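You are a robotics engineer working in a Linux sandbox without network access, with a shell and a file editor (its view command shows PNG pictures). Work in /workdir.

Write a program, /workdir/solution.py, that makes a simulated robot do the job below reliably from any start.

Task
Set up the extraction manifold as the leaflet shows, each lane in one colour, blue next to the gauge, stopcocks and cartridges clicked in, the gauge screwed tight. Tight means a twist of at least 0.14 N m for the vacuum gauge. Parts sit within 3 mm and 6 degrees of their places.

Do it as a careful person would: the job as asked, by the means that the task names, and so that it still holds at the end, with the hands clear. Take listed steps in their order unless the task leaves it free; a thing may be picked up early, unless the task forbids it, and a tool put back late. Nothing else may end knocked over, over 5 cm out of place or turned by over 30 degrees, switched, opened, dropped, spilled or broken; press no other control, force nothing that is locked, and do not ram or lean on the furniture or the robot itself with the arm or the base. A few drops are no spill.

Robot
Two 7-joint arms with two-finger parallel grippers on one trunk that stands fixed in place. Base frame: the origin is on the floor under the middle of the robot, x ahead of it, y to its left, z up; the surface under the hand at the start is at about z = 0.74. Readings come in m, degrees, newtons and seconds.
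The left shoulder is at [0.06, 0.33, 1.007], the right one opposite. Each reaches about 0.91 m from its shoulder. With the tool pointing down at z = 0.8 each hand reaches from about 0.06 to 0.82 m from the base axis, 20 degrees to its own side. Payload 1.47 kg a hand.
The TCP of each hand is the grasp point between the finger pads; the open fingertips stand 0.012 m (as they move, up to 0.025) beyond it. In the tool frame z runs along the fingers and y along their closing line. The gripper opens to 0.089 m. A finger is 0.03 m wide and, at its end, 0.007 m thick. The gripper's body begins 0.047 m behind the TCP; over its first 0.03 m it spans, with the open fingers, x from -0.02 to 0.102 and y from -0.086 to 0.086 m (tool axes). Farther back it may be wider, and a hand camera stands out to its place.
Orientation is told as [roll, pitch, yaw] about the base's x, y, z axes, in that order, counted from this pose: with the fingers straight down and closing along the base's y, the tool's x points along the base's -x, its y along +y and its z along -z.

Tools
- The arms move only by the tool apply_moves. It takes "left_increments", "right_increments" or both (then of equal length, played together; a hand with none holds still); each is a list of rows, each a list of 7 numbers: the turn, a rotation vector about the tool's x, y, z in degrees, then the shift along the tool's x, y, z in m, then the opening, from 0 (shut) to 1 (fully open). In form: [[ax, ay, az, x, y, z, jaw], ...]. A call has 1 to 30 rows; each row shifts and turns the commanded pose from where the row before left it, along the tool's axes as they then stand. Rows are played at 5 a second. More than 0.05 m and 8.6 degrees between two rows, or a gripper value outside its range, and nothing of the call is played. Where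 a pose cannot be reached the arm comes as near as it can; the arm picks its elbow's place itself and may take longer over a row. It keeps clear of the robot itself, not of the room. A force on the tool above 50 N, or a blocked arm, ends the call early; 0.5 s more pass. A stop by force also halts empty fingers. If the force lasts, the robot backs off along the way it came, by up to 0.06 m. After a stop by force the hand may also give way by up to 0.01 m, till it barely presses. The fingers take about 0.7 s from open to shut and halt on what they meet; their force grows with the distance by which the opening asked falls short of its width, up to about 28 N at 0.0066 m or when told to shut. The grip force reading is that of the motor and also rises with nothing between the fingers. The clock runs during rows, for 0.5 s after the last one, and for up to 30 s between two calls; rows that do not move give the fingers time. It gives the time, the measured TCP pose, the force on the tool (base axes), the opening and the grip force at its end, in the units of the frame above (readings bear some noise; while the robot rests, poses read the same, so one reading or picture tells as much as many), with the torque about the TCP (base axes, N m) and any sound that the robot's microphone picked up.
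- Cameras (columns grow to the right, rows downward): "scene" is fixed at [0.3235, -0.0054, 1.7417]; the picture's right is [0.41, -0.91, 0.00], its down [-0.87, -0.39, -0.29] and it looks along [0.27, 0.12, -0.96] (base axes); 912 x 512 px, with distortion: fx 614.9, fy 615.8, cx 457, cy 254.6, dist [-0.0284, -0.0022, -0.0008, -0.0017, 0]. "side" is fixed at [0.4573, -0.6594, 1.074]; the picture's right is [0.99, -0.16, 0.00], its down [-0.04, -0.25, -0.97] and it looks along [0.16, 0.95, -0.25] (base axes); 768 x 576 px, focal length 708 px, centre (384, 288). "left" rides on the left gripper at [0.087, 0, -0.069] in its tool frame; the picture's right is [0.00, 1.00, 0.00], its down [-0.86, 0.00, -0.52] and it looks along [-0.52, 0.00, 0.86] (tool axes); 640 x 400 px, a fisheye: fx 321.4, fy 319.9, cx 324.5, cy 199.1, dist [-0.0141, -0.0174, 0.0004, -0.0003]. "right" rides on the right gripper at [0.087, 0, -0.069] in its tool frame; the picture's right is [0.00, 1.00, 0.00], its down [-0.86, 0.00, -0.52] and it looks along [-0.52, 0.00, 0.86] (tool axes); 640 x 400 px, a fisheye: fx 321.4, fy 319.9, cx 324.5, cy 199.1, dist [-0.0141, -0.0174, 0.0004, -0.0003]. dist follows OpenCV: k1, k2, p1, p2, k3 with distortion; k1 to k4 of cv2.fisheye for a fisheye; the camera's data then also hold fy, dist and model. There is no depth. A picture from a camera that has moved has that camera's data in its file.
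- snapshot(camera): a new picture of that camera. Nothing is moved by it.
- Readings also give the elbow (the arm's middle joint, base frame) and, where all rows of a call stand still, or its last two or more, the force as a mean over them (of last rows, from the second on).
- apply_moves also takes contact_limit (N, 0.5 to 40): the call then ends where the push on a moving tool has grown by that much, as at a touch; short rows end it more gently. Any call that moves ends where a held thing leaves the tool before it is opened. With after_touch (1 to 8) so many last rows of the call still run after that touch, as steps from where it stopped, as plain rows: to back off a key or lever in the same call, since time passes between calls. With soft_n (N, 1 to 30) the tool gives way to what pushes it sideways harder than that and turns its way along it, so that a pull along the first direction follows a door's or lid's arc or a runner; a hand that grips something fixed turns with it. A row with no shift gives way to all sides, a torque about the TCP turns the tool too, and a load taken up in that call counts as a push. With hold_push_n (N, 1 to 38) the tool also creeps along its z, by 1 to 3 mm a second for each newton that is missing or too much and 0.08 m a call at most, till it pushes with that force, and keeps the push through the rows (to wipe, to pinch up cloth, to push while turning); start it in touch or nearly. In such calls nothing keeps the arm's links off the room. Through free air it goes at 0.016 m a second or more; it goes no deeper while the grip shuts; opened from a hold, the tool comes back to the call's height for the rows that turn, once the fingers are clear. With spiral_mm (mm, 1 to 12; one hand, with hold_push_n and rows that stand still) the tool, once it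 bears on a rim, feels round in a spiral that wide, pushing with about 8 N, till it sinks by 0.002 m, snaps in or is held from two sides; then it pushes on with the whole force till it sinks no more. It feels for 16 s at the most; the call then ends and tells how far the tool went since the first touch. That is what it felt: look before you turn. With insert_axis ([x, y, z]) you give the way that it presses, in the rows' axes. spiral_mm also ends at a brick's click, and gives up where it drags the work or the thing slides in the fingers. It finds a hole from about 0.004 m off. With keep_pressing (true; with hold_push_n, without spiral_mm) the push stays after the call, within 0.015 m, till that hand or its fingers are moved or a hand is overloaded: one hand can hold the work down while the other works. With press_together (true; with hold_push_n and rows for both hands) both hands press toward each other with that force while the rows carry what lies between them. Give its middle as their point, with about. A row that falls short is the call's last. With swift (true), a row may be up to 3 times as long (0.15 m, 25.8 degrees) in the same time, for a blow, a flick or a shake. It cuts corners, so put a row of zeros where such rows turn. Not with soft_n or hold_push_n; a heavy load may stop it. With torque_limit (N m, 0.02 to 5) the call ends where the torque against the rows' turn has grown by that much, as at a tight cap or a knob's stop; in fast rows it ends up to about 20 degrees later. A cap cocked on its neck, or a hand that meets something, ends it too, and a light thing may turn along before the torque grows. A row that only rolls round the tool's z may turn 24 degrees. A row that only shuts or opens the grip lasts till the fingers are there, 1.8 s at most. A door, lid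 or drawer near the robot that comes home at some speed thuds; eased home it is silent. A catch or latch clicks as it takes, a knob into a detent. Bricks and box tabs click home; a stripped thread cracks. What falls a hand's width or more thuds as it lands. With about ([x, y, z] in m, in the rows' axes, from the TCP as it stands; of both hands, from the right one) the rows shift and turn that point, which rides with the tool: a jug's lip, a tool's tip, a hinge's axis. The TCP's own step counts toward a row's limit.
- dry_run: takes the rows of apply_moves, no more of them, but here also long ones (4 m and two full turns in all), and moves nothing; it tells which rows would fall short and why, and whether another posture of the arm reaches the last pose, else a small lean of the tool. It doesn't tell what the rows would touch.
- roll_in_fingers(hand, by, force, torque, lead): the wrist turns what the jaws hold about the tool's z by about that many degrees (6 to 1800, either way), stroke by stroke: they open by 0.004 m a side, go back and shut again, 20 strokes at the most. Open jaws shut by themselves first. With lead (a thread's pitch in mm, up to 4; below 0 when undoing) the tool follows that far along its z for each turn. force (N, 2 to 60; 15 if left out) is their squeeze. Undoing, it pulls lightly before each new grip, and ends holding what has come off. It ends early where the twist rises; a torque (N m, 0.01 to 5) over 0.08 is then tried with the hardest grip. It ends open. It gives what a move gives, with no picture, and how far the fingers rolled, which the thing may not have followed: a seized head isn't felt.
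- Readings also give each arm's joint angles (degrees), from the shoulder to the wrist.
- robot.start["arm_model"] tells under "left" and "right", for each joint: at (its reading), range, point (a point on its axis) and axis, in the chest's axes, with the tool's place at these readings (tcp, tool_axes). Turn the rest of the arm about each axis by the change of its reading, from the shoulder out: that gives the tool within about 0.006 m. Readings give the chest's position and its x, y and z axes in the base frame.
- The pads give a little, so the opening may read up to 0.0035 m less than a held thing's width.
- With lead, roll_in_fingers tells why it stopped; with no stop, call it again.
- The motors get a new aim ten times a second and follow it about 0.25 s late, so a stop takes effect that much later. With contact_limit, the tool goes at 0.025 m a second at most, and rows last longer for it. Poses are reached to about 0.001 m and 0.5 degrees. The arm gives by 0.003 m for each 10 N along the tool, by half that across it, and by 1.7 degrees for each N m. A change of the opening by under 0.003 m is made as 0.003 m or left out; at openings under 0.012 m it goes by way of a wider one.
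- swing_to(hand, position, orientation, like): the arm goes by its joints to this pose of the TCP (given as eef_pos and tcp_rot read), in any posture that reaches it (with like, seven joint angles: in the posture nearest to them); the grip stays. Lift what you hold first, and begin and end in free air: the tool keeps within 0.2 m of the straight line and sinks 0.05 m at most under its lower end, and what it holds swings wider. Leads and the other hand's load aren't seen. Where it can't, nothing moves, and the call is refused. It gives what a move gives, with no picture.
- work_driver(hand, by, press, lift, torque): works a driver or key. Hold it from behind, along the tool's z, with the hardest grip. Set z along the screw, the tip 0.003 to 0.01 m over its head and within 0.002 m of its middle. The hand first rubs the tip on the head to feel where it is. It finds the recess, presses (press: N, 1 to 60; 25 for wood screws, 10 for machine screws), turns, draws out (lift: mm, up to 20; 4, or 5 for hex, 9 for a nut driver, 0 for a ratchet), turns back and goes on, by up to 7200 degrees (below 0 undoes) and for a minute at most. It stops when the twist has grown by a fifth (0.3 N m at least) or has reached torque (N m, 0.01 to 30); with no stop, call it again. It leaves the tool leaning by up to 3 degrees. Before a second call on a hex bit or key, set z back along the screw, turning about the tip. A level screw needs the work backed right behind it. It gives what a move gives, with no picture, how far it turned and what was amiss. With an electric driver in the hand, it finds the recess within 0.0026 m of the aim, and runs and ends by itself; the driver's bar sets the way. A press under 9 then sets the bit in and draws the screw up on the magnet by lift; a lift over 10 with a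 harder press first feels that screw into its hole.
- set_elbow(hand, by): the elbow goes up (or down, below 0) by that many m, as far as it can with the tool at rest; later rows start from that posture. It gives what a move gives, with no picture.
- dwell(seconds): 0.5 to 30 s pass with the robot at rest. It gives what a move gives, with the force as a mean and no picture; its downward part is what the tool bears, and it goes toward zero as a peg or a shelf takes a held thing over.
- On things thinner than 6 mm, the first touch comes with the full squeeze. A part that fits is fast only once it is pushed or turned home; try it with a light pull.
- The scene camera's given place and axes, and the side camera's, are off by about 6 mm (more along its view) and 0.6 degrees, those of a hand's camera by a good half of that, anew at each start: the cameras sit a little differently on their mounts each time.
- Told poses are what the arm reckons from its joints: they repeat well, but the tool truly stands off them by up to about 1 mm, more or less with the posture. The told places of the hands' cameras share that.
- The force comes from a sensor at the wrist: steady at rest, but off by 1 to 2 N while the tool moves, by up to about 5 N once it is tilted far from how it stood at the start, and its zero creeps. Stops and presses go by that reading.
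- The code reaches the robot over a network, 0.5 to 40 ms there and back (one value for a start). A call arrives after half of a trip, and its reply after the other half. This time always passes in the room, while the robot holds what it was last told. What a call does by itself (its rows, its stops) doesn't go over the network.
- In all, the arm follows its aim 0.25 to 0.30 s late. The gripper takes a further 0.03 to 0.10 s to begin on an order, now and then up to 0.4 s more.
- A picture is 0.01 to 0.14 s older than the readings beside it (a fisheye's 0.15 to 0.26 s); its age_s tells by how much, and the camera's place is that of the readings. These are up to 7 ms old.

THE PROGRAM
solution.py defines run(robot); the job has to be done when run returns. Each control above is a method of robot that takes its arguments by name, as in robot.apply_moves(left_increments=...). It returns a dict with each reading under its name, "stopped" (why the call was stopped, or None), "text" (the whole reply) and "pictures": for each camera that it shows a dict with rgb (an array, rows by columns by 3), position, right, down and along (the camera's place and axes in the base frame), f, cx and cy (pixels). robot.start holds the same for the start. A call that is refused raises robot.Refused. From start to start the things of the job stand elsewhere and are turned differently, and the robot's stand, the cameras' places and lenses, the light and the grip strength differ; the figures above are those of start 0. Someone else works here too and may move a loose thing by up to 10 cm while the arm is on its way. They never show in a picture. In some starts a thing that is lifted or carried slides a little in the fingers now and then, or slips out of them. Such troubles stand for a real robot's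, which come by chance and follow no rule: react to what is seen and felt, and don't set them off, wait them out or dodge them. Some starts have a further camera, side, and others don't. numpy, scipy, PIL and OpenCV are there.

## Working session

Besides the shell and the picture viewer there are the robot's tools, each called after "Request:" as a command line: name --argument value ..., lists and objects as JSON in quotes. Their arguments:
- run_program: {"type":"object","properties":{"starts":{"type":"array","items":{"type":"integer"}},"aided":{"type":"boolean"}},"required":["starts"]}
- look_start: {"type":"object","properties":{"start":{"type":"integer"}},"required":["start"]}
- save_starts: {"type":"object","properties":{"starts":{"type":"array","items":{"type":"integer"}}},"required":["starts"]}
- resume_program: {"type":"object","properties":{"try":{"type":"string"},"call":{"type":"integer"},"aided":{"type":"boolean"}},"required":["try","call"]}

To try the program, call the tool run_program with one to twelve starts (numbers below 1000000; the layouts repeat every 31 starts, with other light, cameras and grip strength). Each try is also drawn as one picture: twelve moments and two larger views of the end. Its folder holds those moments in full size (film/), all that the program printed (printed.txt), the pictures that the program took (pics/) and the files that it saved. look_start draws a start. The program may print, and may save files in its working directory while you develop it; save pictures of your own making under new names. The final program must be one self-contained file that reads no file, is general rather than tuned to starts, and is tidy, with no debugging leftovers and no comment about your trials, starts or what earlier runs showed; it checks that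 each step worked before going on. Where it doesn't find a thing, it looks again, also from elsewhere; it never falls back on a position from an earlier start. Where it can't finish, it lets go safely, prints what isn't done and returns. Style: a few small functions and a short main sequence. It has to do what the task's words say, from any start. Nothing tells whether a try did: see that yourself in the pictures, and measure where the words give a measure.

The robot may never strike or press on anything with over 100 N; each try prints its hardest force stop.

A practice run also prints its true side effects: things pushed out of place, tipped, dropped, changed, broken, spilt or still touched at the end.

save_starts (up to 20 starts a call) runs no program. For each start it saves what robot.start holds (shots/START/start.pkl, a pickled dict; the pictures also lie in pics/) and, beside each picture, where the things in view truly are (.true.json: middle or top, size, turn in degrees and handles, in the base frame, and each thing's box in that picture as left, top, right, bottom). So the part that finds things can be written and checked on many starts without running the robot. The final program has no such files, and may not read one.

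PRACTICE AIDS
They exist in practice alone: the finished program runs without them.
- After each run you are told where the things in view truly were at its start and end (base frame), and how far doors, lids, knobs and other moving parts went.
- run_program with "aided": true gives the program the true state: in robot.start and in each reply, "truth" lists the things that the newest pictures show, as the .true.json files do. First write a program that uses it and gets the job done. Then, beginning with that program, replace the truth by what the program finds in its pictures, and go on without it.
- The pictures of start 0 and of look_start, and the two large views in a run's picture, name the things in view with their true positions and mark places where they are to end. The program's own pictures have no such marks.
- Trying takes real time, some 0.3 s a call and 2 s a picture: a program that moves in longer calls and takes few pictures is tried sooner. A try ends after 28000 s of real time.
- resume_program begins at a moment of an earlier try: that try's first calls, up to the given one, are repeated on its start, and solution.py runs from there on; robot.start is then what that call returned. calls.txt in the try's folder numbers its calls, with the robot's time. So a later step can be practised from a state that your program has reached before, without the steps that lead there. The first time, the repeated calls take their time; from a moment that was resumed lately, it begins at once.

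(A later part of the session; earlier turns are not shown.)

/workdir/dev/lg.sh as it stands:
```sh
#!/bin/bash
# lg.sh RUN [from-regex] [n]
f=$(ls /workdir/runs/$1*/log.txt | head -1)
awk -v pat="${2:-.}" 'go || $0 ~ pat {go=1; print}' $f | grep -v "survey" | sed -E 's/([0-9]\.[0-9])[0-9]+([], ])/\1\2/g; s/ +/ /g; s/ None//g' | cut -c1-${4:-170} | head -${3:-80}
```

```bash
cd /workdir; dev/lg.sh 016_start26 "===== the blue cartridge" 22 200; echo; dev/lg.sh 016_start26 "===== the green stopcock" 200 | grep "=====\|lower\|handle\|press\|FITTED\|turn" | head -42
```

```text
 697 #397 p55 ===== the blue cartridge
 702 #400 p56 hover the blue cartridge 3.3 False ((0.7892087), ([-2.8, 0.1, 0. ]),) [err [-0.9 -1.6 0.5] tilt 88]
 702 #400 p56 plan right 2.5 direct 0.0 [0.6 0.7 0.3] [ 0.2 0.3 -0.9]
 706 #402 p56 descended [ 0.0 0.4 -1.2]
 708 #403 p56 gripped the blue cartridge 0.0 0.0 0.031
 709 #404 p56 lifted 0.0 [err [-1.3 -1.2 0. ] tilt 88]
 715 #408 p57 measure cartridge 4 4 4 [-1.5 -0.7 0.5 ] [err [ 0.1 -1.4 0.6] yaw -0.4]
 722 #414 p57 lower [-0.1 0.2 6.5] TOUCH [-0.5 0.2 2.1] [err [ 0.1 -0.2 -5.5]]
 724 #415 p57 lower [-0.5 0.1 3.9] TOUCH [-0.5 0. 1.5] [err [ 0.1 -0.2 -2.5]]
 741 #416 p57 text: ['the right tool went since the first touch: [0.0, 0.0, 0.0]', 'heard: pop']
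 741 #416 p57 lower [-0.2 0.9 4.4] [-0.4 -0.4 10. ] heard: pop [err [ 0.1 -1.2 -3.5] tilt 1]
 747 #423 p58 measure cartridge 4 4 4 [0.4 0.6 0.9] [err [ 1. -1.6 0.9] yaw 1.1]
 756 #429 p58 lower [ 0.5 -0.1 -6.0] [-0.5 0.1 0.6] heard: pop [err [-0.7 0.7 7.5] tilt 1]
 759 #430 p58 press [ 0.3 -0.0 0.9] [-0.5 -0.3 3.8] heard: pop
 763 #431 p58 press [ 0.3 -0.0 0.8] [-3.1 -1.8 27. ] heard: pop
 767 #433 p58 TROUBLE the blue cartridge does not hold fast
 781 #442 p60 inspect the blue cartridge 0.1 0.0 0.4 0.0 [-1.8 0.7 0. ] [err [37.7 -6.1 53.5] tilt 94]
 781 #442 p60 TROUBLE the blue cartridge cannot be gripped where it is
 796 #451 p62 inspect the blue cartridge 0.1 0.0 0.4 0.0 [-2.3 1.8 0. ] [err [37.6 -5.9 53.5] tilt 94]
 796 #451 p62 TROUBLE the blue cartridge cannot be gripped where it is
 810 #460 p64 inspect the blue cartridge 0.1 0.0 0.4 0.0 [-2.5 1.5 0. ] [err [37.5 -6.2 53.5] tilt 94]
 810 #460 p64 TROUBLE the blue cartridge cannot be gripped where it is

 422 #212 p34 ===== the green stopcock
 465 #239 p37 lower [-0.4 0.6 3.7 ] TOUCH [-0.9 0.5 1.7] [err [ 1.2 -0.3 -5. ] yaw 10.4 tilt 1]
 467 #240 p37 lower [-0.3 0.5 -0.5 ] TOUCH [-0.6 0.7 2.9] [err [ 1.2 -1.3 -1. ] yaw 10.4 tilt 1]
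 478 #247 p38 handle -30.1 326 0.2 [err [ 0.9 0.6 -1. ] yaw 7.4]
 488 #251 p38 turn 180 -56.0 0.0 [err [ 0.9 0.6 -1. ] yaw 6.4]
 498 #257 p39 handle 270.0 264 0.4 [err [ 1.6 -0. -1. ] yaw 0.4]
 503 #261 p39 turn 0 6.0 0.0 [err [ 1.6 -0. -1. ] yaw 2.4 tilt 1]
 508 #263 p39 press [ 0.3 -0.0 0.8] [-4.8 -5.7 18.6] heard: snap
 513 #268 p40 FITTED the green stopcock [err [ 0.7 -0.3 0. ] yaw 2.4]
 513 #268 p40 ===== the yellow stopcock
 569 #305 p44 lower [0.0 0.0 2.0 ] TOUCH [-1.8 0.1 1.3] [err [-0.3 -0.1 -1. ] yaw 7.8]
 578 #313 p45 handle 170.0 161 0.7 [err [ 0. -2.1 -1. ] yaw -0.2]
 584 #317 p45 turn 0 109.0 0.0 [err [ 0. -2.1 -1. ] yaw -0.2 tilt 1]
 592 #323 p46 handle 270.0 270 0.7 [err [ 2.1 -0.2 -1. ] yaw -0.2]
 598 #327 p46 turn 0 0.0 0.0 [err [ 2.1 -0.2 -1. ] yaw -0.2]
 601 #328 p46 press [0.3 0.0 0.8 ] [-3.8 -5.7 17.4] heard: snap
 606 #333 p47 FITTED the yellow stopcock [err [ 0.8 -0.1 0. ] yaw -0.2]
 606 #333 p47 ===== the blue stopcock
 627 #348 p49 lower [-0.1 0.2 5. ] TOUCH [0.6 0.4 1. ] [err [ 2.1 -0.1 -5. ] yaw 0.1 tilt 1]
 629 #349 p49 lower [0.2 0.4 0.9 ] TOUCH [-0.1 -0.1 1.3] [err [ 2.1 -0.1 -1. ] yaw 1.1 tilt 1]
 634 #354 p50 handle 269.9 266 0.4 [err [ 1.8 0.4 -1. ] yaw -2.9]
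 639 #358 p50 turn 0 4.0 0.0 [err [ 1.8 -0.6 -1. ] yaw -2.9 tilt 1]
 643 #360 p50 press [ 0.3 -0.0 0.8 ] [-3.1 -3.7 17.9] heard: snap
 649 #365 p51 FITTED the blue stopcock [err [ 0.2 -0.3 0. ] yaw -2.9]
 649 #365 p51 ===== the red stopcock
 667 #379 p53 lower [ 0.9 -0.0 4.9 ] TOUCH [0.4 0.1 0.5] [err [ 1.3 0.4 -5. ] yaw -0.1 tilt 1]
 669 #380 p53 lower [0.9 0.0 4.9 ] TOUCH [0.2 0. 0.6] [err [ 1.3 -0.6 -5. ] yaw -0.1]
 678 #381 p53 lower [ 0.4 -2.6 0.9 ] stopped in row 2 (right hand): it sank and bears again, or is held from two sides; the commanded pose is now the measured one [1.9 1.
 682 #386 p54 handle 270.2 272 0.7 [err [ 1.6 0.1 -1. ] yaw -0.1]
 688 #390 p54 turn 0 -2.0 0.0 [err [ 1.6 0.1 -1. ] yaw -0.1 tilt 1]
 692 #392 p54 press [0.3 0.1 0.8] [-3.7 -3.9 16.5] heard: snap
 697 #397 p55 FITTED the red stopcock [err [1.2 0. 0. ] yaw -0.1]
 697 #397 p55 ===== the blue cartridge
 722 #414 p57 lower [-0.1 0.2 6.5] TOUCH [-0.5 0.2 2.1] [err [ 0.1 -0.2 -5.5]]
 724 #415 p57 lower [-0.5 0.1 3.9] TOUCH [-0.5 0. 1.5] [err [ 0.1 -0.2 -2.5]]
 741 #416 p57 lower [-0.2 0.9 4.4] [-0.4 -0.4 10. ] heard: pop [err [ 0.1 -1.2 -3.5] tilt 1]
 756 #429 p58 lower [ 0.5 -0.1 -6.0] [-0.5 0.1 0.6] heard: pop [err [-0.7 0.7 7.5] tilt 1]
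 759 #430 p58 press [ 0.3 -0.0 0.9] [-0.5 -0.3 3.8] heard: pop
 763 #431 p58 press [ 0.3 -0.0 0.8] [-3.1 -1.8 27. ] heard: pop
```

```bash
cd /workdir && wc -l src/*.py && cat src/a_models.py && cat src/g_task.py
```

```text
  169 src/a_models.py
  171 src/b_vision.py
  121 src/c_find.py
  152 src/d_arm.py
  169 src/e_plan.py
  219 src/f_bench.py
  411 src/g_task.py
 1412 total
"""Sets up the extraction manifold: rack, tubes, lid, gauge, stopcocks and cartridges.

Poses are 4 x 4 matrices in the base frame. Each thing is described as a few convex solids. It is found by drawing
those solids as a camera would see them and matching the drawing with the picture. The same solids make up a relief
of the bench, against which grasps and ways are checked.
"""
import functools
import itertools
from collections import namedtuple
from dataclasses import dataclass, replace

import cv2
import numpy as np
from numpy.linalg import inv, norm
from scipy.optimize import least_squares
from scipy.spatial.transform import Rotation

MM = 0.001
TABLE, TRAY_TOP = 0.74, 0.762
CORNER = np.array([0.15, -0.6])  # the near right corner of the part of the bench that is looked at
LANES = {'blue': 74, 'green': 35.5, 'yellow': -35.5, 'red': -74}  # mm along the tank, toward the gauge
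HUES = {'blue': (225, 0.53), 'green': (126, 0.35), 'yellow': (41, 0.63), 'red': (0, 0.57)}  # hue, saturation
HANDLES = -90  # where the stopcocks' handles are to point, in the tank's frame
TONES = {'light': 1, 'pale': 0.3, 'none': 0, 'dark': -1}

# In mm. Of all kinds: the height of the top, the width in the grip, the height of the seat over the bench, and how
# far above its seat the thing meets the rim. Of the small parts also: the middle of the colour, where the part is
# held when it lies, and its height in the tray.
Kind = namedtuple('Kind', 'top width seat entry band waist stowed', defaults=(0, 0, 0))
KINDS = {
    'rack': Kind(76, 18, 10, 85),
    'tube': Kind(68, 16, 14, 36, 59, 56, 6),
    'lid': Kind(56, 22, 80, 15),
    'gauge': Kind(36, 42, 102, 7),
    'stopcock': Kind(24, 13, 118.5, 7, 10, 17.5, 22),
    'cartridge': Kind(64, 15, 142.5, 6, 41, 32, 12),
}
PARTS = ('tube', 'stopcock', 'cartridge')


class Trouble(Exception):
    """Something did not go as planned."""


# ---------------------------------------------------------------- geometry

def pose(position=(0, 0, 0), axes=np.eye(3)):
    T = np.zeros((*np.broadcast_shapes(np.shape(position)[:-1], np.shape(axes)[:-2]), 4, 4))
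    T[..., :3, :3], T[..., :3, 3], T[..., 3, 3] = axes, position, 1
    return T


def shift(x=0, y=0, z=0):
    """A shift in mm."""
    return pose(np.stack(np.broadcast_arrays(x, y, z), -1) * MM)


def rotation(axis, degrees):
    i, j = {'x': (1, 2), 'y': (2, 0), 'z': (0, 1)}[axis]
    R = np.tile(np.eye(3), (*np.shape(degrees), 1, 1))
    R[..., i, i] = R[..., j, j] = np.cos(np.radians(degrees))
    R[..., j, i] = np.sin(np.radians(degrees))
    R[..., i, j] = -R[..., j, i]
    return R


def turn(axis, degrees):
    return pose(axes=rotation(axis, degrees))


def flat(x, y, z, yaw):
    return pose([x, y, z], rotation('z', yaw))


def carry(T, points):
    return np.asarray(points) @ T[:3, :3].T + T[:3, 3]


def bearing(v):
    return np.degrees(np.arctan2(v[..., 1], v[..., 0]))


def wrap(degrees):
    return (degrees + 180) % 360 - 180


def apart(p, q):
    """The distance between two points, seen from above."""
    return norm(np.asarray(p)[..., :2] - np.asarray(q)[..., :2], axis=-1)


# ---------------------------------------------------------------- shapes (mm)

def rod(paint, z0, z1, radius, x=0, y=0):
    a = np.linspace(0, 2 * np.pi, 24, endpoint=False)
    return paint, MM * np.array([[x + radius * np.cos(t), y + radius * np.sin(t), z] for z in (z0, z1) for t in a])


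def box(paint, xs, ys, zs):
    return paint, MM * np.array(list(itertools.product(xs, ys, zs)))


def moved(T, solids):
    return [(paint, carry(T, points)) for paint, points in solids]


def ring(colour):
    return [rod(colour, 39.8, 40, 13.4, LANES[colour]), rod('none', 40, 40.2, 9.6, LANES[colour])]


def port(colour):
    return [rod(colour, 30.5, 38, 7.5, LANES[colour])]


HANDLE = [box('light', (6.4, 10), (-3, 3), (6, 12)), box('light', (10, 13.2), (-1.6, 1.6), (2.5, 15.5))]
BRASS = [box('yellow', (99, 147), (-8, 8), (48, 68)), box('yellow', (121.3, 127.7), (9, 33), (54, 59)),
         rod('yellow', 68, 101, 7, 137), rod('yellow', 101, 111, 3.5, 137)]
FEET = [rod('dark', 1, 1.5, 6.5, x, y) for x in (-87, 87) for y in (-30.5, 30.5)]
WALLS = [box(None, (-99, 99), (s * 35, s * 42), (0, 95)) for s in (-1, 1)]
WALLS += [box(None, (s * 92, s * 99), (-42, 42), (0, 95)) for s in (-1, 1)]


@functools.cache
def shape(kind, colour=None):
    """The solids of a thing, with z up as it is fitted and x toward the gauge. Those without paint aren't drawn."""
    if kind == 'stopcock':
        return [rod(colour, -7, 0, 2), rod(colour, 0, 16, 6.5), rod(colour, 16, 24, 5.2)]
    if kind == 'cartridge':
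        return [rod('light', -6, 0, 2), rod('light', 0, 22.5, 7.5), rod(colour, 22.5, 59.5, 7.5),
                rod('light', 59.5, 62.5, 7.5), rod('light', 62.5, 64, 9.5), rod('none', 64, 64.1, 6.3)]
    if kind == 'tube':
        return [rod('pale', 2, 52, 8), rod(colour, 52, 66, 8), rod('light', 66, 68, 8), rod('pale', 68, 68.1, 6.7)]
    if kind == 'gauge':
        return [rod(None, 0, 12, 8), rod('dark', 12, 35.8, 21), rod('light', 35.8, 36, 19.5)]
    if kind == 'rack':
        return [box(None, (-91.5, 91.5), (-33.5, 33.5), (0, 4)), box('light', (-91.5, 91.5), (-23, 23), (37, 39)),
                *sum(map(ring, LANES), []), rod(None, 40, 76, 9)]
    if kind == 'lid':
        return [box(None, (-102, 102), (-44, 44), (0, 30)), *sum(map(port, LANES), []), rod('dark', 36, 56, 11)]
    if kind == 'tank':
        return BRASS + FEET + WALLS
    return [box('slate', (-116.5, 116.5), (-56.5, 56.5), (0, 22))]


@dataclass(eq=False)
class Thing:
    kind: str
    colour: str = None
    pose: np.ndarray = None
    score: float = 0  # how well it matched the picture
    twist: float = None  # where a stopcock's handle points, about its own z

    def __str__(self):
        return f'the {self.colour} {self.kind}' if self.colour else f'the {self.kind}'

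    @property
    def solids(self):
        return shape(self.kind, self.colour) + ([] if self.twist is None else moved(turn('z', self.twist), HANDLE))

    @property
    def lying(self):
        return abs(self.pose[2, 2]) < 0.5

    @property
    def middle(self):
        return self.at(KINDS[self.kind].band if self.kind in PARTS else 30)

    def at(self, height):
        return carry(self.pose, [0, 0, height * MM])


# ---------------------------------------------------------------- picking up and putting down

def seats(bench, thing):
    """The poses in which a thing may be fitted, and their costs."""
    spins = np.zeros(1) if thing.kind in ('rack', 'lid') else np.arange(0, 360, 5 if thing.lying else 15)
    costs = 0 if thing.twist is None else np.abs(wrap(spins + thing.twist - HANDLES)) / 60
    return bench.tank.pose @ seat(thing.kind, thing.colour) @ turn('z', spins), costs


def clearings(bench, arm, thing, reserved=()):
    """The poses in which a thing may be put down on a free part of the bench, and their costs."""
    relief = Relief(bench.backdrop, [t for t in (bench.tray, bench.tank, *bench.loose, *reserved) if t is not thing])
    yaws = np.arange(0, 360, 20)
    if thing.kind not in PARTS:
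        return pose(free_spot(relief, [arm], thing.middle, 115)) @ turn('z', yaws), 0
    spot = free_spot(relief, bench.hands(arm), thing.middle, 55)
    yaw, roll = grid(yaws, [0] if thing.lying else np.arange(0, 360, 15))
    lying = pose([*spot[:2], 0]) @ turn('z', yaw) @ laid(thing.kind, TABLE) @ shift(z=-KINDS[thing.kind].top / 2)
    return lying @ turn('z', roll), np.abs(wrap(yaw)) / 40


def plan_for(bench, arm, thing, reserved):
    """An arm and a grasp for a thing. If it is in the way or can't be fitted with any grasp, also where it is to go."""
    relief, options = bench.relief([thing]), []
    for aside, (extra, hand) in itertools.product((False, True), zip((0, 5), bench.hands(arm))):
        extra += 12 * aside
        if (thing.kind != 'gauge' if aside else not reserved) and all(extra < option[0] for option in options):
            goals = clearings(bench, hand, thing, reserved) if aside else seats(bench, thing)
            plan = choose_grasp(hand, thing, goals, relief, not aside)
            options.append((plan.cost + extra, hand, plan, goals if aside else None))
    cost, *option = min(options, key=lambda option: option[0])
    if np.isinf(cost):
        raise Trouble(f'{thing} cannot be gripped where it is')
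    return option


def grip(bench, arm, thing, plan):
    """Comes down on a thing, grips it, and lifts it clear."""
    relief, touch = bench.relief([thing]), thing.lying and plan.gap < 0.04
    arm.gap = plan.gap
    arm.move(pose([0, 0, arm.tool[2, 3] - plan.tool[2, 3]]) @ plan.tool)
    arm.move(shift(z=-2 if touch else 0.5) @ plan.tool, step=0.005, contact_limit=2.5 if touch else 4)
    log('descended', (arm.tool - plan.tool)[:3, 3] / MM, arm.reply['stopped'])  #dev
    if arm.tool[2, 3] > plan.tool[2, 3] + 3 * MM:
        raise Trouble(f'the fingers met something on their way to {thing}')
    if arm.grip(0) < (KINDS[thing.kind].width - 4.5) * MM:
        raise Trouble(f'the fingers missed {thing}')
    log('gripped', thing, float(arm.read('grip_width')), plan.width, plan.gap)  #dev
    bench.loose.remove(thing)
    held = inv(arm.tool) @ thing.pose
    held[1, 3] = (inv(plan.tool) @ thing.pose)[1, 3]  # the fingers centre it
    arm.load, arm.taken = replace(thing, pose=held), plan
    rise(arm, relief)
    if thing.kind == 'stopcock' and thing.lying and arm.read('grip_width') < 0.016 < plan.width:
        held[1, 3], arm.load.twist = 0, 180  # the squeeze has rolled its handle upward
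        arm.taken = plan._replace(width=0.013)
    log('lifted', float(arm.read('grip_width')), check=replace(arm.load, pose=arm.tool @ held))  #dev


def put_down(bench, arm, tool):
    """Lowers the load to a tool pose, or until it rests, and lets go."""
    relief = bench.relief()
    travel(arm, relief.lifted(tool[None], arm.points)[0], relief)
    arm.move(shift(z=-3) @ tool, step=0.005, contact_limit=3)
    bench.loose.append(replace(arm.load, pose=tool @ arm.load.pose))
    log('put down', (arm.tool - tool)[:3, 3] / MM, check=bench.loose[-1])  #dev
    let_go(bench, arm)


def let_go(bench, arm):
    """Opens the fingers a little and draws the hand up."""
    if arm.gap == 0:
        width = max(arm.read('grip_width') + MM, arm.taken.width if arm.load else 0.013)
        arm.load = None
        arm.grip(width + RELEASE)
    rise(arm, bench.relief())


def pick(bench, arm, kind, colour, reserved=()):
    """Looks at a thing from close above and picks it up. Returns the arm that holds it, or None if it was set aside."""
    for _ in range(5):
        thing = bench.find(arm, kind, colour)
        hand, plan, goals = plan_for(bench, arm, thing, reserved)
        relief = bench.relief()
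        bench.use(hand).gap = plan.gap
        travel(hand, relief.lifted(plan.tool[None], hand_points(round(plan.gap, 3)), 0.05)[0], relief)
        hidden = bench.relief([thing]).hides(thing.middle, hand.tool[None])[0]
        seen = bench.confirm(hand.look(), thing)
        log('hover', thing, plan.cost, hidden, seen and (seen.score, (seen.middle - thing.middle) / MM, seen.twist), check=seen)  #dev
        if hidden and not seen:
            bench.loose.append(seen := thing)
        if not seen:
            continue
        arm, closer, goals = plan_for(bench, hand, seen, reserved)
        way = inv(plan.tool) @ closer.tool
        log('plan', arm.name, closer.cost, 'aside' if goals else 'direct', closer.gap, closer.tool[:3, 0].round(1), closer.tool[:3, 2].round(1))  #dev
        if arm is hand and norm(way[:3, 3]) < 0.025 and np.trace(way[:3, :3]) > 2.7:
            grip(bench, hand, seen, closer)
            if not goals:
                return hand
            return put_down(bench, hand, placing(hand, hand.load.pose, closer.width, goals, bench.relief())[0])
    raise Trouble(f'{Thing(kind, colour)} could not be picked up')


def take(bench, arm, thing):
    """Picks a thing up with a grip that lets it be fitted. Returns the arm that holds it."""
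    for _ in range(4):
        if hand := pick(bench, arm, thing.kind, thing.colour):
            return hand
    raise Trouble(f'there is no good grip for {thing}')


# ---------------------------------------------------------------- fitting

def seat_pose(bench, arm):
    """The easiest tool pose with which the load sits in its seat."""
    tool, cost = placing(arm, arm.load.pose, arm.taken.width, seats(bench, arm.load), bench.relief())
    if np.isinf(cost):
        raise Trouble(f'the seat of {arm.load} cannot be reached')
    return tool


def check_hold(arm, view):
    """Measures how the rack or the lid hangs in the fingers."""
    T = arm.tool @ arm.load.pose
    T, _, agreeing = adjust(sightings(view, lanes_of(arm.load.kind), T, 0.015), T, 5 * MM)
    log('in hand', agreeing, (inv(arm.load.pose) @ inv(arm.tool) @ T)[:3, 3] / MM, wrap(bearing(T[:3, 0]) - bearing((arm.tool @ arm.load.pose)[:3, 0])))  #dev
    if agreeing > 2:
        arm.load.pose = inv(arm.tool) @ T


def lower(arm, tool, entry):
    """Lowers the load into its seat with a light push, feeling for the hole if it meets the rim. True if it is in."""
    def is_in():
        log('  lower', (arm.tool - tool)[:3, 3] / MM, arm.reply['stopped'], arm.read('ft_force'), arm.heard, check=replace(arm.load, pose=tool @ arm.load.pose))  #dev
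        return 'snap' in arm.heard or arm.tool[2, 3] < tool[2, 3] + entry / 2 * MM

    arm.rest(1)
    arm.move(shift(z=entry + 7) @ tool, step=0.005, contact_limit=4)
    for force in (4, 9):
        arm.move(shift(z=-6) @ tool, step=0.002 if entry < 20 else 0.004, contact_limit=force)
        if is_in():
            return True
    arm.rest(hold_push_n=8, spiral_mm=4, insert_axis=(-arm.tool[2, :3]).tolist())
    return is_in()


def insert(bench, arm):
    """Carries the load to the manifold and sets it into its seat."""
    thing, arm.heard = arm.load, ''
    for _ in range(2):
        view = bench.measure(arm, thing.kind, posture(arm.side, seat_pose(bench, arm)[None])[0][0])
        if thing.kind in ('rack', 'lid'):
            check_hold(arm, view)
        tool, relief = seat_pose(bench, arm), bench.relief()
        travel(arm, relief.lifted(tool[None], arm.points)[0], relief)
        if lower(arm, tool, KINDS[thing.kind].entry):
            return
        rise(arm, relief)
    raise Trouble(f'{thing} does not go into its seat')


def click(arm):
    """Presses the gripped part home. Returns whether it was heard to click."""
    for force in (24, 32):
        if 'snap' not in arm.heard:
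            arm.move(shift(z=-force / 2) @ arm.tool, step=0.001, contact_limit=force)
            log('press', arm.tool[:3, 3], arm.reply['stopped'], arm.read('ft_force'), arm.heard)  #dev
    return 'snap' in arm.heard


def regrip(bench, arm, depth, headings, spins=0, costs=0):
    """Grips the thing that was fitted last from above, so that it can be turned by a spin. Returns which way it took."""
    thing = bench.manifold()[-1]
    width = KINDS[thing.kind].width * MM
    gap = width + RELEASE + 0.004 * (thing.kind == 'cartridge')
    start = aimed(thing.at(KINDS[thing.kind].top - depth + fingertip(width) / MM), headings)
    end = start @ turn('z', -spins)
    relief = Relief(bench.backdrop, bench.manifold()[:-1])
    winding = np.abs(posture(arm.side, end)[0] - posture(arm.side, start)[0]).max(-1) > np.abs(spins) + 20
    k = np.argmin(costs + effort(arm, start, gap, relief) + effort(arm, end, gap, relief) + 50 * winding + detour(arm, start))
    arm.gap = gap
    travel(arm, shift(z=depth + 20) @ start[k], bench.relief())
    arm.rest(1)
    arm.move(start[k], step=0.005, contact_limit=4)
    if arm.tool[2, 3] > start[k, 2, 3] + 4 * MM or not -0.003 < arm.grip(0) - width < 0.005:
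        raise Trouble(f'the fingers missed {thing}')
    return k


def turn_handle(bench, arm, thing):
    """Turns a stopcock that rests in its port till its handle points to the front. Ends with it gripped."""
    for _ in range(6):
        view = bench.inspect(arm, thing, [thing.twist])
        if not view:
            raise Trouble(f'{thing} does not stand in its port')
        yaw, under = bearing(bench.tank.pose[:3, 0]), moved(inv(seat('stopcock', thing.colour)), bench.stack(thing.colour)[:1])
        seen = find_handle(view, bench.manifold()[-1], under)
        log('handle', thing.twist, seen.twist, seen.score, check=seen)  #dev
        thing.twist = seen.twist
        if abs(wrap(yaw + thing.twist - bearing(arm.tool[:3, 0]))) > 50:
            continue
        off = wrap(HANDLES - thing.twist)
        skew, spin = grid([0, -10, 10, 180], np.array([off, off / 2]))
        k = regrip(bench, arm, 16, yaw + thing.twist + skew, spin, np.minimum(np.abs(skew), 10) / 10 + 20 * (spin != off))
        log('turn', skew[k], spin[k], float(arm.read('grip_width')), check=seen)  #dev
        if abs(spin[k]) > 1.5:
            arm.move(arm.tool @ turn('z', -spin[k]))
            thing.twist += spin[k]
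        if abs(off) < 30 and spin[k] == off:
            return
        let_go(bench, arm)
    raise Trouble(f'the handle of {thing} could not be turned')


def tighten(arm):
    """Screws the gripped gauge on. Returns whether it got tight."""
    arm.load, arm.gap = None, 0.05
    for _ in range(4):
        stopped = arm.call('roll_in_fingers', hand=arm.name, by=720, force=25, torque=0.2, lead=1.0)
        log('roll', stopped, arm.tool[:3, 3])  #dev
        if stopped:
            return 'torque asked' in stopped


def fasten(bench, arm, thing):
    """Screws or clicks a thing home that rests in its seat, and lets go of it."""
    if thing.kind == 'stopcock':
        let_go(bench, arm)
        turn_handle(bench, arm, thing)
    elif thing.kind in ('gauge', 'cartridge') and not arm.load:
        regrip(bench, arm, 16, np.arange(0, 360, 15))
    fast = tighten(arm) if thing.kind == 'gauge' else click(arm) if thing.kind in ('stopcock', 'cartridge') else True
    let_go(bench, arm)
    if not fast:
        raise Trouble(f'{thing} does not hold fast')


def fit(bench, thing, again):
    """Fetches a thing, fits it, and looks whether it is in place."""
    arm = bench.use(bench.left if thing.kind in ('rack', 'lid') else bench.right)
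    if not (again and bench.inspect(arm, thing)):
        arm = take(bench, arm, thing)
        insert(bench, arm)
        bench.fitted.append(replace(thing, pose=seat(thing.kind, thing.colour), twist=None))
        if thing.kind == 'stopcock':
            thing.twist = bearing((inv(bench.tank.pose) @ arm.tool @ arm.load.pose)[:3, 0]) + (arm.load.twist or 0)
    fasten(bench, arm, thing)
    if not bench.inspect(arm, thing, [HANDLES] if thing.kind == 'stopcock' else (-90, 90)):
        raise Trouble(f'{thing} is not in its place')
    log('FITTED', thing, check=replace(bench.manifold()[-1], twist=HANDLES if thing.kind == 'stopcock' else None))  #dev


# ---------------------------------------------------------------- moving the tank

def work_poses(tank):
    """Sets of tool poses of which one each is needed at the tank: upright over both ends, level from both sides."""
    yaw = bearing(tank[:3, 0])
    upright = [aimed(carry(tank, [x, 0, 0.17]), yaw + np.arange(0, 360, 90)) for x in (-0.074, 0.137)]
    level = [aimed(carry(tank, [x, 0, 0.136]), yaw + side + np.arange(-21, 22, 14), 90) @ shift(z=-19)
             for x in (-0.04, 0.04) for side in (-90, 90)]
    return np.array(upright + level)


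def tank_route(bench, movable):
    """The cost and the stops of a way, of one or two straight legs, on which the tank gets to where it is best worked on."""
    T, relief, body = bench.tank.pose, bench.relief([bench.tank, *movable]), outline(bench.tank)
    x, y = grid(np.arange(0.36 - T[0, 3], 0.1, 0.015), np.arange(-0.3, 0.3, 0.015))
    here, ways = np.zeros(3), np.stack([x, y, 0 * x], -1)

    def free(shifts, margin):
        return relief.clearance(pose(shifts) @ T, body, margin) > 0

    def straight(a, b):
        line = np.linspace(a, b, 25)
        return np.all(free(line, 6) | (norm(line, axis=-1) < 0.012))

    ways = np.vstack([here, ways[free(ways, 9)]])
    tools = pose(ways)[:, None, None] @ work_poses(T)
    strain = np.minimum(*(posture(side, tools.reshape(-1, 4, 4))[1] + 2 * (side > 0) for side in (-1, 1)))
    cost = strain.reshape(tools.shape[:3]).min(-1).clip(0, 20).sum(-1) / 2
    cost += 30 * np.maximum(apart(ways + T[:3, 3], shoulder(-1)) - 0.56, 0) + 2 * ~free(ways, 30)
    cost += 60 * np.maximum(apart(ways + T[:3, 3], shoulder(1)) - 0.6, 0) + 3 * norm(ways, axis=-1) + 3 * ways.any(-1)
    corners = [way for way in ways[1::5] if straight(here, way)]
    for k in np.argsort(cost):
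        goal = ways[k]
        for via in [here] + sorted(corners, key=lambda via: norm(via) + norm(goal - via))[:30]:
            if straight(via, goal):
                log('tank goal', len(movable), via, goal + T[:3, 3], cost[k], cost[0])  #dev
                return cost[k], [stop for stop in (via, goal) if stop.any()]


def clear_route(bench):
    """Chooses the tank's way. Where that pays, it sets aside what lies there."""
    lid = [t for t in bench.loose if t.kind == 'lid']
    choices = [[], lid, lid + [t for t in bench.loose if t.lying]]
    costs, routes = zip(*(tank_route(bench, movable) for movable in choices))
    k = np.argmin(np.add(costs, (0, 4, 12)))
    lane = [replace(bench.tank, pose=pose(way) @ bench.tank.pose)
            for a, b in itertools.pairwise([np.zeros(3), *routes[k]]) for way in np.linspace(a, b, 60)]
    in_the_way = [t for t in choices[k] if Relief(bench.backdrop, lane).above(carry(t.pose, outline(t)) * [1, 1, 0], 9).min() < -0.83]
    for thing in in_the_way:
        pick(bench, bench.left, thing.kind, thing.colour, lane)
    return clear_route(bench) if in_the_way else routes[k]


def bring_near(bench, thing, again):
    """Draws the tank by one of its long walls to where both arms reach it."""
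    arm = bench.use(bench.left)
    route = clear_route(bench)
    if not route:
        return
    bench.measure(arm)
    T, relief, gap = bench.tank.pose, bench.relief(), 0.019
    side, heading, tilt = grid([-1, 1], [0, 180], [-20, -10, 0, 10, 20])
    walls = carry(T, np.outer(side, [0, 0.0386, 0]) + [0, 0, 0.085])
    tools = aimed(walls, bearing(T[:3, 0]) + heading, tilt) @ shift(z=-8)
    cost = effort(arm, tools, gap, relief) + sum(posture(arm.side, pose(way) @ tools)[1] for way in route)
    cost += np.abs(tilt) / 5 + detour(arm, tools) - 3 * side * (T[:3, 1] @ route[0]) / norm(route[0])
    tool, arm.gap = tools[np.argmin(cost)], gap
    travel(arm, relief.lifted(tool[None], arm.points)[0], relief)
    arm.rest(1)
    arm.move(tool, step=0.005, contact_limit=4)
    if arm.tool[2, 3] > tool[2, 3] + 5 * MM or not 0.004 < arm.grip(0) < 0.01:
        raise Trouble('the fingers missed the wall of the tank')
    start = arm.tool
    arm.move(shift(z=5) @ start)  # this takes most of the weight off its feet
    for a, b in itertools.pairwise([np.zeros(3)] + route):
        arm.move(pose(b - a) @ arm.tool, step=0.012)
        log('drag', (arm.tool - pose(b) @ start)[:3, 3] / MM, arm.read('ft_force'), arm.read('grip_width'), arm.reply['stopped'])  #dev
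    arm.move(shift(z=-5) @ arm.tool, step=0.002)
    bench.tank.pose = pose((arm.tool - start)[:3, 3] * [1, 1, 0]) @ T
    let_go(bench, arm)
    bench.measure(arm)


# ---------------------------------------------------------------- the job

def get_bearings(bench, thing, again):
    """Finds everything, and measures how the left hand's camera and the scene camera sit."""
    bench.survey()
    rack = bench.find(bench.left, 'rack', None)
    T = bench.calibrate(bench.left, rack.pose)
    bench.survey()
    if apart(bench.find(bench.left, 'rack', None).middle, rack.middle) > 3 * MM:
        raise Trouble('the rack has been moved meanwhile')
    bench.scene_error = (rack.pose - T)[:3, 3] * [1, 1, 0]
    for known in (bench.tank, bench.tray, *bench.loose):
        known.pose = pose(-bench.scene_error) @ known.pose


def find_small_parts(bench, thing, again):
    """Measures how the right hand's camera sits, and looks over the tray with it."""
    bench.calibrate(bench.use(bench.right), bench.tank.pose @ seat('rack'))
    bench.sweep(bench.right)


def make_safe(bench):
    """Puts down what the hands hold, lets go, and takes the arms out of the way."""
    for arm in (bench.left, bench.right):
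        if arm.load:
            rise(arm, bench.relief())
            tool, cost = arm.taken.tool, np.inf
            if arm.load.kind in PARTS:
                goals = clearings(bench, arm, replace(arm.load, pose=tool @ arm.load.pose))
                aside, cost = placing(arm, arm.load.pose, arm.taken.width, goals, bench.relief())
            put_down(bench, arm, aside if cost < 12 else tool)
        let_go(bench, arm)
        bench.park(arm)


def persist(bench, step, thing):
    """Runs a step. After trouble it makes all safe, looks at the bench anew, and tries again."""
    for attempt in range(6):
        try:
            if attempt:
                make_safe(bench)
                bench.survey()
            return step(bench, thing, attempt > 0)
        except Trouble as trouble:
            print(f'Trouble: {trouble}.')
            log('TROUBLE', trouble)  #dev
    raise Trouble(f'gave up on {thing}')


def job():
    def each(kind, colours=LANES):
        return [(fit, Thing(kind, colour, twist=HANDLES if kind == 'stopcock' else None)) for colour in colours]

    inner_first = sorted(LANES, key=lambda colour: abs(LANES[colour]))  # there is little room beside the knob
    return [(get_bearings, 'finding the things'), (fit, Thing('rack')), (bring_near, 'moving the tank'),
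            (find_small_parts, 'finding the small parts'), *each('tube'), (fit, Thing('lid')), (fit, Thing('gauge')),
            *each('stopcock', inner_first), *each('cartridge')]


def run(robot):
    bench, steps = Bench(robot), job()
    try:
        while steps:
            checkpoint(bench, steps)  #dev
            persist(bench, *steps[0])
            steps.pop(0)
        print('The manifold is set up.')
    except Trouble as trouble:
        print(f'Stopped: {trouble}. Not fitted:', ', '.join(str(thing) for step, thing in steps if step is fit))
    try:
        make_safe(bench)
    except Trouble as trouble:
        print(f'The arms stay where they are: {trouble}.')
```

```bash
cd /workdir && cat src/f_bench.py && ls runs && cat dev/lg.sh
```

```text
# ---------------------------------------------------------------- what is known of the bench

def seat(kind, colour=None):
    """Where a thing belongs, in the tank's frame."""
    return shift(137 if kind == 'gauge' else LANES.get(colour, 0), 0, KINDS[kind].seat)


def lanes_of(kind):
    return [(ring if kind == 'rack' else port)(colour) for colour in LANES]


class Bench:
    def __init__(self, robot):
        self.robot, self.left, self.right = robot, Arm(robot, 'left'), Arm(robot, 'right')
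        self.tank = self.tray = self.scene = None
        self.loose, self.fitted = [], []  # the poses of fitted things are in the tank's frame
        self.backdrop = np.full(Relief.SIZE[::-1], TABLE - 0.004, np.float32)
        self.scene_error = np.zeros(3)

    def has(self, kind, colour=None):
        return any((thing.kind, thing.colour) == (kind, colour) for thing in self.fitted)

    def known(self, kind, colour=None):
        return max((t for t in self.loose if (t.kind, t.colour) == (kind, colour)), key=lambda t: t.score, default=None)

    def manifold(self):
        return [self.tank] + [replace(t, pose=self.tank.pose @ t.pose) for t in self.fitted] if self.tank else []

    def relief(self, without=()):
        things = [t for t in (self.tray, *self.loose) if t and t not in without]
        return Relief(self.backdrop, things + ([] if self.tank in without else self.manifold()))

    def stack(self, colour):
        """The solids that show in one lane of the manifold, in the tank's frame."""
        base, kinds = ('lid', PARTS[1:]) if self.has('lid') else ('rack', PARTS[:1])
        solids = moved(seat(base), (port if base == 'lid' else ring)(colour))
        return solids + [s for t in self.fitted if t.colour == colour and t.kind in kinds for s in moved(t.pose, t.solids)]

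    def marks(self, kind):
        """The marks by which the seat for a kind of thing is measured."""
        if not self.has('rack'):
            return [[foot] for foot in FEET] + [BRASS]
        if kind in PARTS:
            return [self.stack(colour) for colour in LANES if not self.has(kind, colour)]
        return [self.stack(colour) for colour in LANES] + [BRASS] * 2

    def hands(self, first):
        """The arms whose cameras have been measured, the given one first."""
        return sorted((arm for arm in (self.left, self.right) if arm.mount is not CAMERA), key=lambda arm: arm is not first)

    def park(self, arm):
        goal = aimed([0.33, 0.66 * arm.side, 1.0], 0)
        if apart(arm.tool[:3, 3], goal[:3, 3]) > 0.02:
            travel(arm, goal, self.relief())

    def use(self, arm):
        self.park(self.right if arm is self.left else self.left)
        return arm

    def survey(self):
        """Parks the arms and finds everything anew, roughly, in the scene picture."""
        self.park(self.left)
        self.park(self.right)
        picture = self.robot.snapshot(camera='scene')['pictures']['scene']
        axes = np.array([picture['right'], picture['down'], picture['along']]).T
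        view = self.scene = View(picture, pose(picture['position'] - self.scene_error, axes))
        tank, tray = self.spot(view, 'tank'), find_tray(view, 2 * MM)
        if min(tank.score, tray.score) < 0.3:
            raise Trouble('the tank or the tray is not to be seen')
        self.tank, self.tray, self.loose = Thing('tank', None, tank.pose), Thing('tray', None, tray.pose), []
        for kind in ('rack', 'lid', 'gauge'):
            if not self.has(kind) and kind not in [arm.load.kind for arm in (self.left, self.right) if arm.load]:
                found = self.spot(view, kind)
                self.loose += [Thing(kind, None, found.pose, found.score)] * int(found.score > 0.4)
        self.backdrop = find_backdrop(view, [self.tray, *self.loose, *self.manifold()])
        self.observe(view, self.tray.middle, 0.36, 1.2 * MM)
        log('survey', *[f'{t}@{t.middle.round(3)}' for t in self.loose], f'tank {tank.score:.2f} tray {tray.score:.2f}', check=self.tank)  #dev

    def spot(self, view, kind, step=1.5 * MM):
        """Finds one of the large things in the scene picture."""
        if kind == 'gauge':
            found = match(view, shape(kind), pose([*self.tray.pose[:2, 3], TRAY_TOP]), 0.13, step)
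            return match(view, shape(kind), found.pose, 3 * MM, step)
        if kind != 'tank':
            return find_by_lanes(view, shape(kind), step)
        if not self.has('rack'):
            return find_by_brass(view, BRASS + FEET, step)
        solids = [solid for colour in LANES for solid in self.stack(colour)]
        solids += moved(seat('gauge'), shape('gauge')) if self.has('gauge') else BRASS
        return best([find_by_lanes(view, solids, step), swivel(view, solids, self.tank.pose, 3, step)]
                    + [find_by_brass(view, solids, step) for _ in range(not self.has('lid'))])

    def observe(self, view, centre, radius, step=0.7 * MM):
        """Updates the tray and the small parts near a place from a picture. Returns the parts seen."""
        tray = swivel(view, self.tray.solids, self.tray.pose, 2, 1.5 * MM)
        if tray.score > 0.35:
            self.tray.pose = tray.pose
        for thing in self.manifold() + [t for t in self.loose if t.kind not in PARTS]:
            for colour in LANES:
                view.erase(colour, [solid for solid in moved(thing.pose, thing.solids) if solid[0] == colour])
        supports = [self.tray] + [t for t in self.manifold() if t.kind == 'lid']
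        backdrop = Relief(self.backdrop, [])
        seen = find_parts(view, lambda p: apart(p, centre) < radius and backdrop.above(p) > -0.03, supports, step)
        for part in seen:
            part.score *= 1 if step < MM else 0.5
        self.loose = [old for old in self.loose if not any(same_patch(view, old, new) for new in seen)] + seen
        return seen

    def look_at(self, arm, point, ahead=0, height=90, headings=np.arange(0, 360, 15), costs=0, then=None):
        """Takes a picture with the point so many mm ahead of the tool toward the camera, and below it."""
        relief = self.relief()
        heading, tilt = grid(headings, [-20, -10, 0, 10, 20, 30, 40])
        tools = relief.lifted(aimed(point, heading, tilt) @ shift(-ahead, 0, -height), arm.points)
        joints, strain = posture(arm.side, tools)
        way = np.abs(joints - (arm.read('joint angles') if then is None else then)).max(-1)
        cost = strain + np.abs(tilt) / 7 + way / 90 + np.resize(costs, len(tools)) + 20 * norm(tools[:, :3, 3] - point, axis=-1)
        cost += 4 * relief.hides(point + [0, 0, 0.01], tools)
        travel(arm, tools[np.argmin(cost)], relief)
        return arm.look()

    def calibrate(self, arm, T):
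        """Measures how the hand's camera sits, from three sides of the rack. Returns the rack's pose."""
        centre = carry(T, [0, 0, 0.04])
        outward = bearing(centre - shoulder(arm.side))
        views = [self.look_at(arm, centre, 0, 115, outward + angle + np.array([-15, 0, 15])) for angle in (-100, 0, 100)]
        mount = np.eye(4)
        for reach in (0.025, 0.005):
            seen = [s for view in views for s in sightings(View(view.picture, view.camera @ mount), lanes_of('rack'), T, reach)]
            T, change, agreeing = adjust(seen, T, 0.2 * MM, 1)
            mount = mount @ change
            log('calibrate', arm.name, agreeing, len(seen), mount[:3, 3] / MM, Rotation.from_matrix(mount[:3, :3]).as_rotvec(degrees=True), check=('rack', T))  #dev
        if agreeing < max(8, len(seen) - 1):
            raise Trouble(f'the {arm.name} camera does not see the rack clearly')
        arm.mount = arm.mount @ mount
        return T

    def measure(self, arm, kind=None, then=None):
        """Measures where the manifold stands, by the marks for a kind of thing. Returns the picture."""
        marks = self.marks(kind)
        for _ in range(3):
            T = self.tank.pose
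            middle = np.mean([points.mean(0) for mark in marks for _, points in mark], 0)
            point = carry(T, [middle[0] / 2, 0, 0.12 if self.has('lid') else 0.06])
            angles = np.array([-120, -105, -90, -75, -60, 60, 75, 90, 105, 120])
            view = self.look_at(arm, point, 50, 70, bearing(T[:3, 0]) + angles, np.abs(np.abs(angles) - 90) / 10, then)
            seen = sightings(view, marks, T, 0.02)
            T, _, agreeing = adjust(seen, T)
            log('measure', kind, agreeing, len(seen), len(marks), (inv(self.tank.pose) @ T)[:3, 3] / MM, check=('tank', T))  #dev
            if agreeing > len(marks) / 2:
                self.tank.pose = flat(*T[:2, 3], TABLE, bearing(T[:3, 0]))
                return view
            self.survey()
        raise Trouble('the manifold is not to be seen clearly')

    def inspect(self, arm, thing, facing=(-90, 90)):
        """Looks at a thing's seat from a side, and notes whether it is there. Returns the picture and its pose, if so."""
        place = replace(thing, pose=seat(thing.kind, thing.colour), twist=None)
        self.fitted = [t for t in self.fitted if (t.kind, t.colour) != (thing.kind, thing.colour)]
        bare = self.stack(thing.colour) if thing.colour else []
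        self.fitted.append(place)
        angle, side = grid(np.arange(-30, 31, 15), facing)
        top = carry(self.tank.pose, place.at(KINDS[thing.kind].top - 12))
        view = self.look_at(arm, top, 0, 65, bearing(self.tank.pose[:3, 0]) + side + angle, np.abs(angle) / 15)
        there, empty = (match(view, solids, self.tank.pose, 0.012, 0.6 * MM) if solids else Match(0, None, 0)
                        for solids in (bare + moved(place.pose, place.solids), bare))
        log('inspect', thing, there.score, there.weight, empty.score, empty.weight, (there.pose - self.tank.pose)[:3, 3] / MM, check=replace(place, pose=there.pose @ place.pose))  #dev
        if there.score > 0.4 and there.weight > empty.weight:
            self.tank.pose = there.pose
            return view
        self.fitted.pop()

    def sweep(self, arm):
        """Looks over the tray from both its ends, and at each part seen only roughly."""
        for end in (-1, 1):
            point = carry(self.tray.pose, [0.05 * end, 0, 0.04])
            self.observe(self.look_at(arm, point, -10, 150), point, 0.17)
        for part in [t for t in self.loose if t.kind in PARTS and t.score < 0.45]:
            if part in self.loose and self.known(part.kind, part.colour).score < 0.45:
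                self.loose.remove(part)
                self.observe(self.look_at(arm, part.middle), part.middle, 0.06)

    def find(self, arm, kind, colour):
        """Where a loose thing is. If that isn't known, it is looked for from several places."""
        if not self.known(kind, colour):
            self.survey()
        if not self.known(kind, colour) and kind in PARTS:
            self.sweep(arm)
            corners = [carry(self.tray.pose, [x, y, 0.04]) for x in (-0.06, 0.06) for y in (-0.06, 0.06)]
            for point in self.scene.spots(colour, TRAY_TOP, 8) + corners:
                in_reach = Relief(self.backdrop, []).above(point) > 0 and apart(point, shoulder(arm.side)) < 0.9
                if in_reach and not self.known(kind, colour):
                    self.observe(self.look_at(arm, point), point, 0.1)
        if not self.known(kind, colour):
            raise Trouble(f'{Thing(kind, colour)} is not to be found')
        return self.known(kind, colour)

    def confirm(self, view, thing):
        """The thing as a close picture shows it, or None if it isn't there."""
        self.loose.remove(thing)
        if thing.kind in PARTS:
            seen = [t for t in self.observe(view, view.onto(thing.middle, TRAY_TOP + 0.01), 0.07)
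                    if (t.kind, t.colour) == (thing.kind, thing.colour)]
            return max(seen, key=lambda t: t.score, default=None)
        if thing.kind == 'gauge':
            score, T, _ = match(view, thing.solids, match(view, thing.solids, thing.pose, 0.03, MM).pose, 2 * MM, 0.4 * MM)
        else:
            marks = lanes_of(thing.kind)
            T, _, agreeing = adjust(sightings(view, marks, thing.pose, 0.025), thing.pose)
            score, T = (agreeing > 2) * 1.0, flat(*T[:2, 3], TABLE, bearing(T[:3, 0]))
        if score > 0.5:
            self.loose.append(replace(thing, pose=T, score=score))
            return self.loose[-1]


def same_patch(view, old, new):
    """Whether two sightings of one colour lie at the same spot of a picture."""
    return old.colour == new.colour and apart(view.onto(old.middle, new.middle[2]), new.middle) < 0.014
003_start0
004_start0
005_start0
006_start0
007_start0
008_start1
008_start13
008_start23
008_start27
008_start5
008_start9
009_start12
009_start20
010_start28
011_start0
012_start0
012_start4
013_start0
013_start3
014_start0
015_start0
016_start26
016_start4
016_start8
#!/bin/bash
# lg.sh RUN [from-regex] [n]
f=$(ls /workdir/runs/$1*/log.txt | head -1)
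awk -v pat="${2:-.}" 'go || $0 ~ pat {go=1; print}' $f | grep -v "survey" | sed -E 's/([0-9]\.[0-9])[0-9]+([], ])/\1\2/g; s/ +/ /g; s/ None//g' | cut -c1-${4:-170} | head -${3:-80}
```

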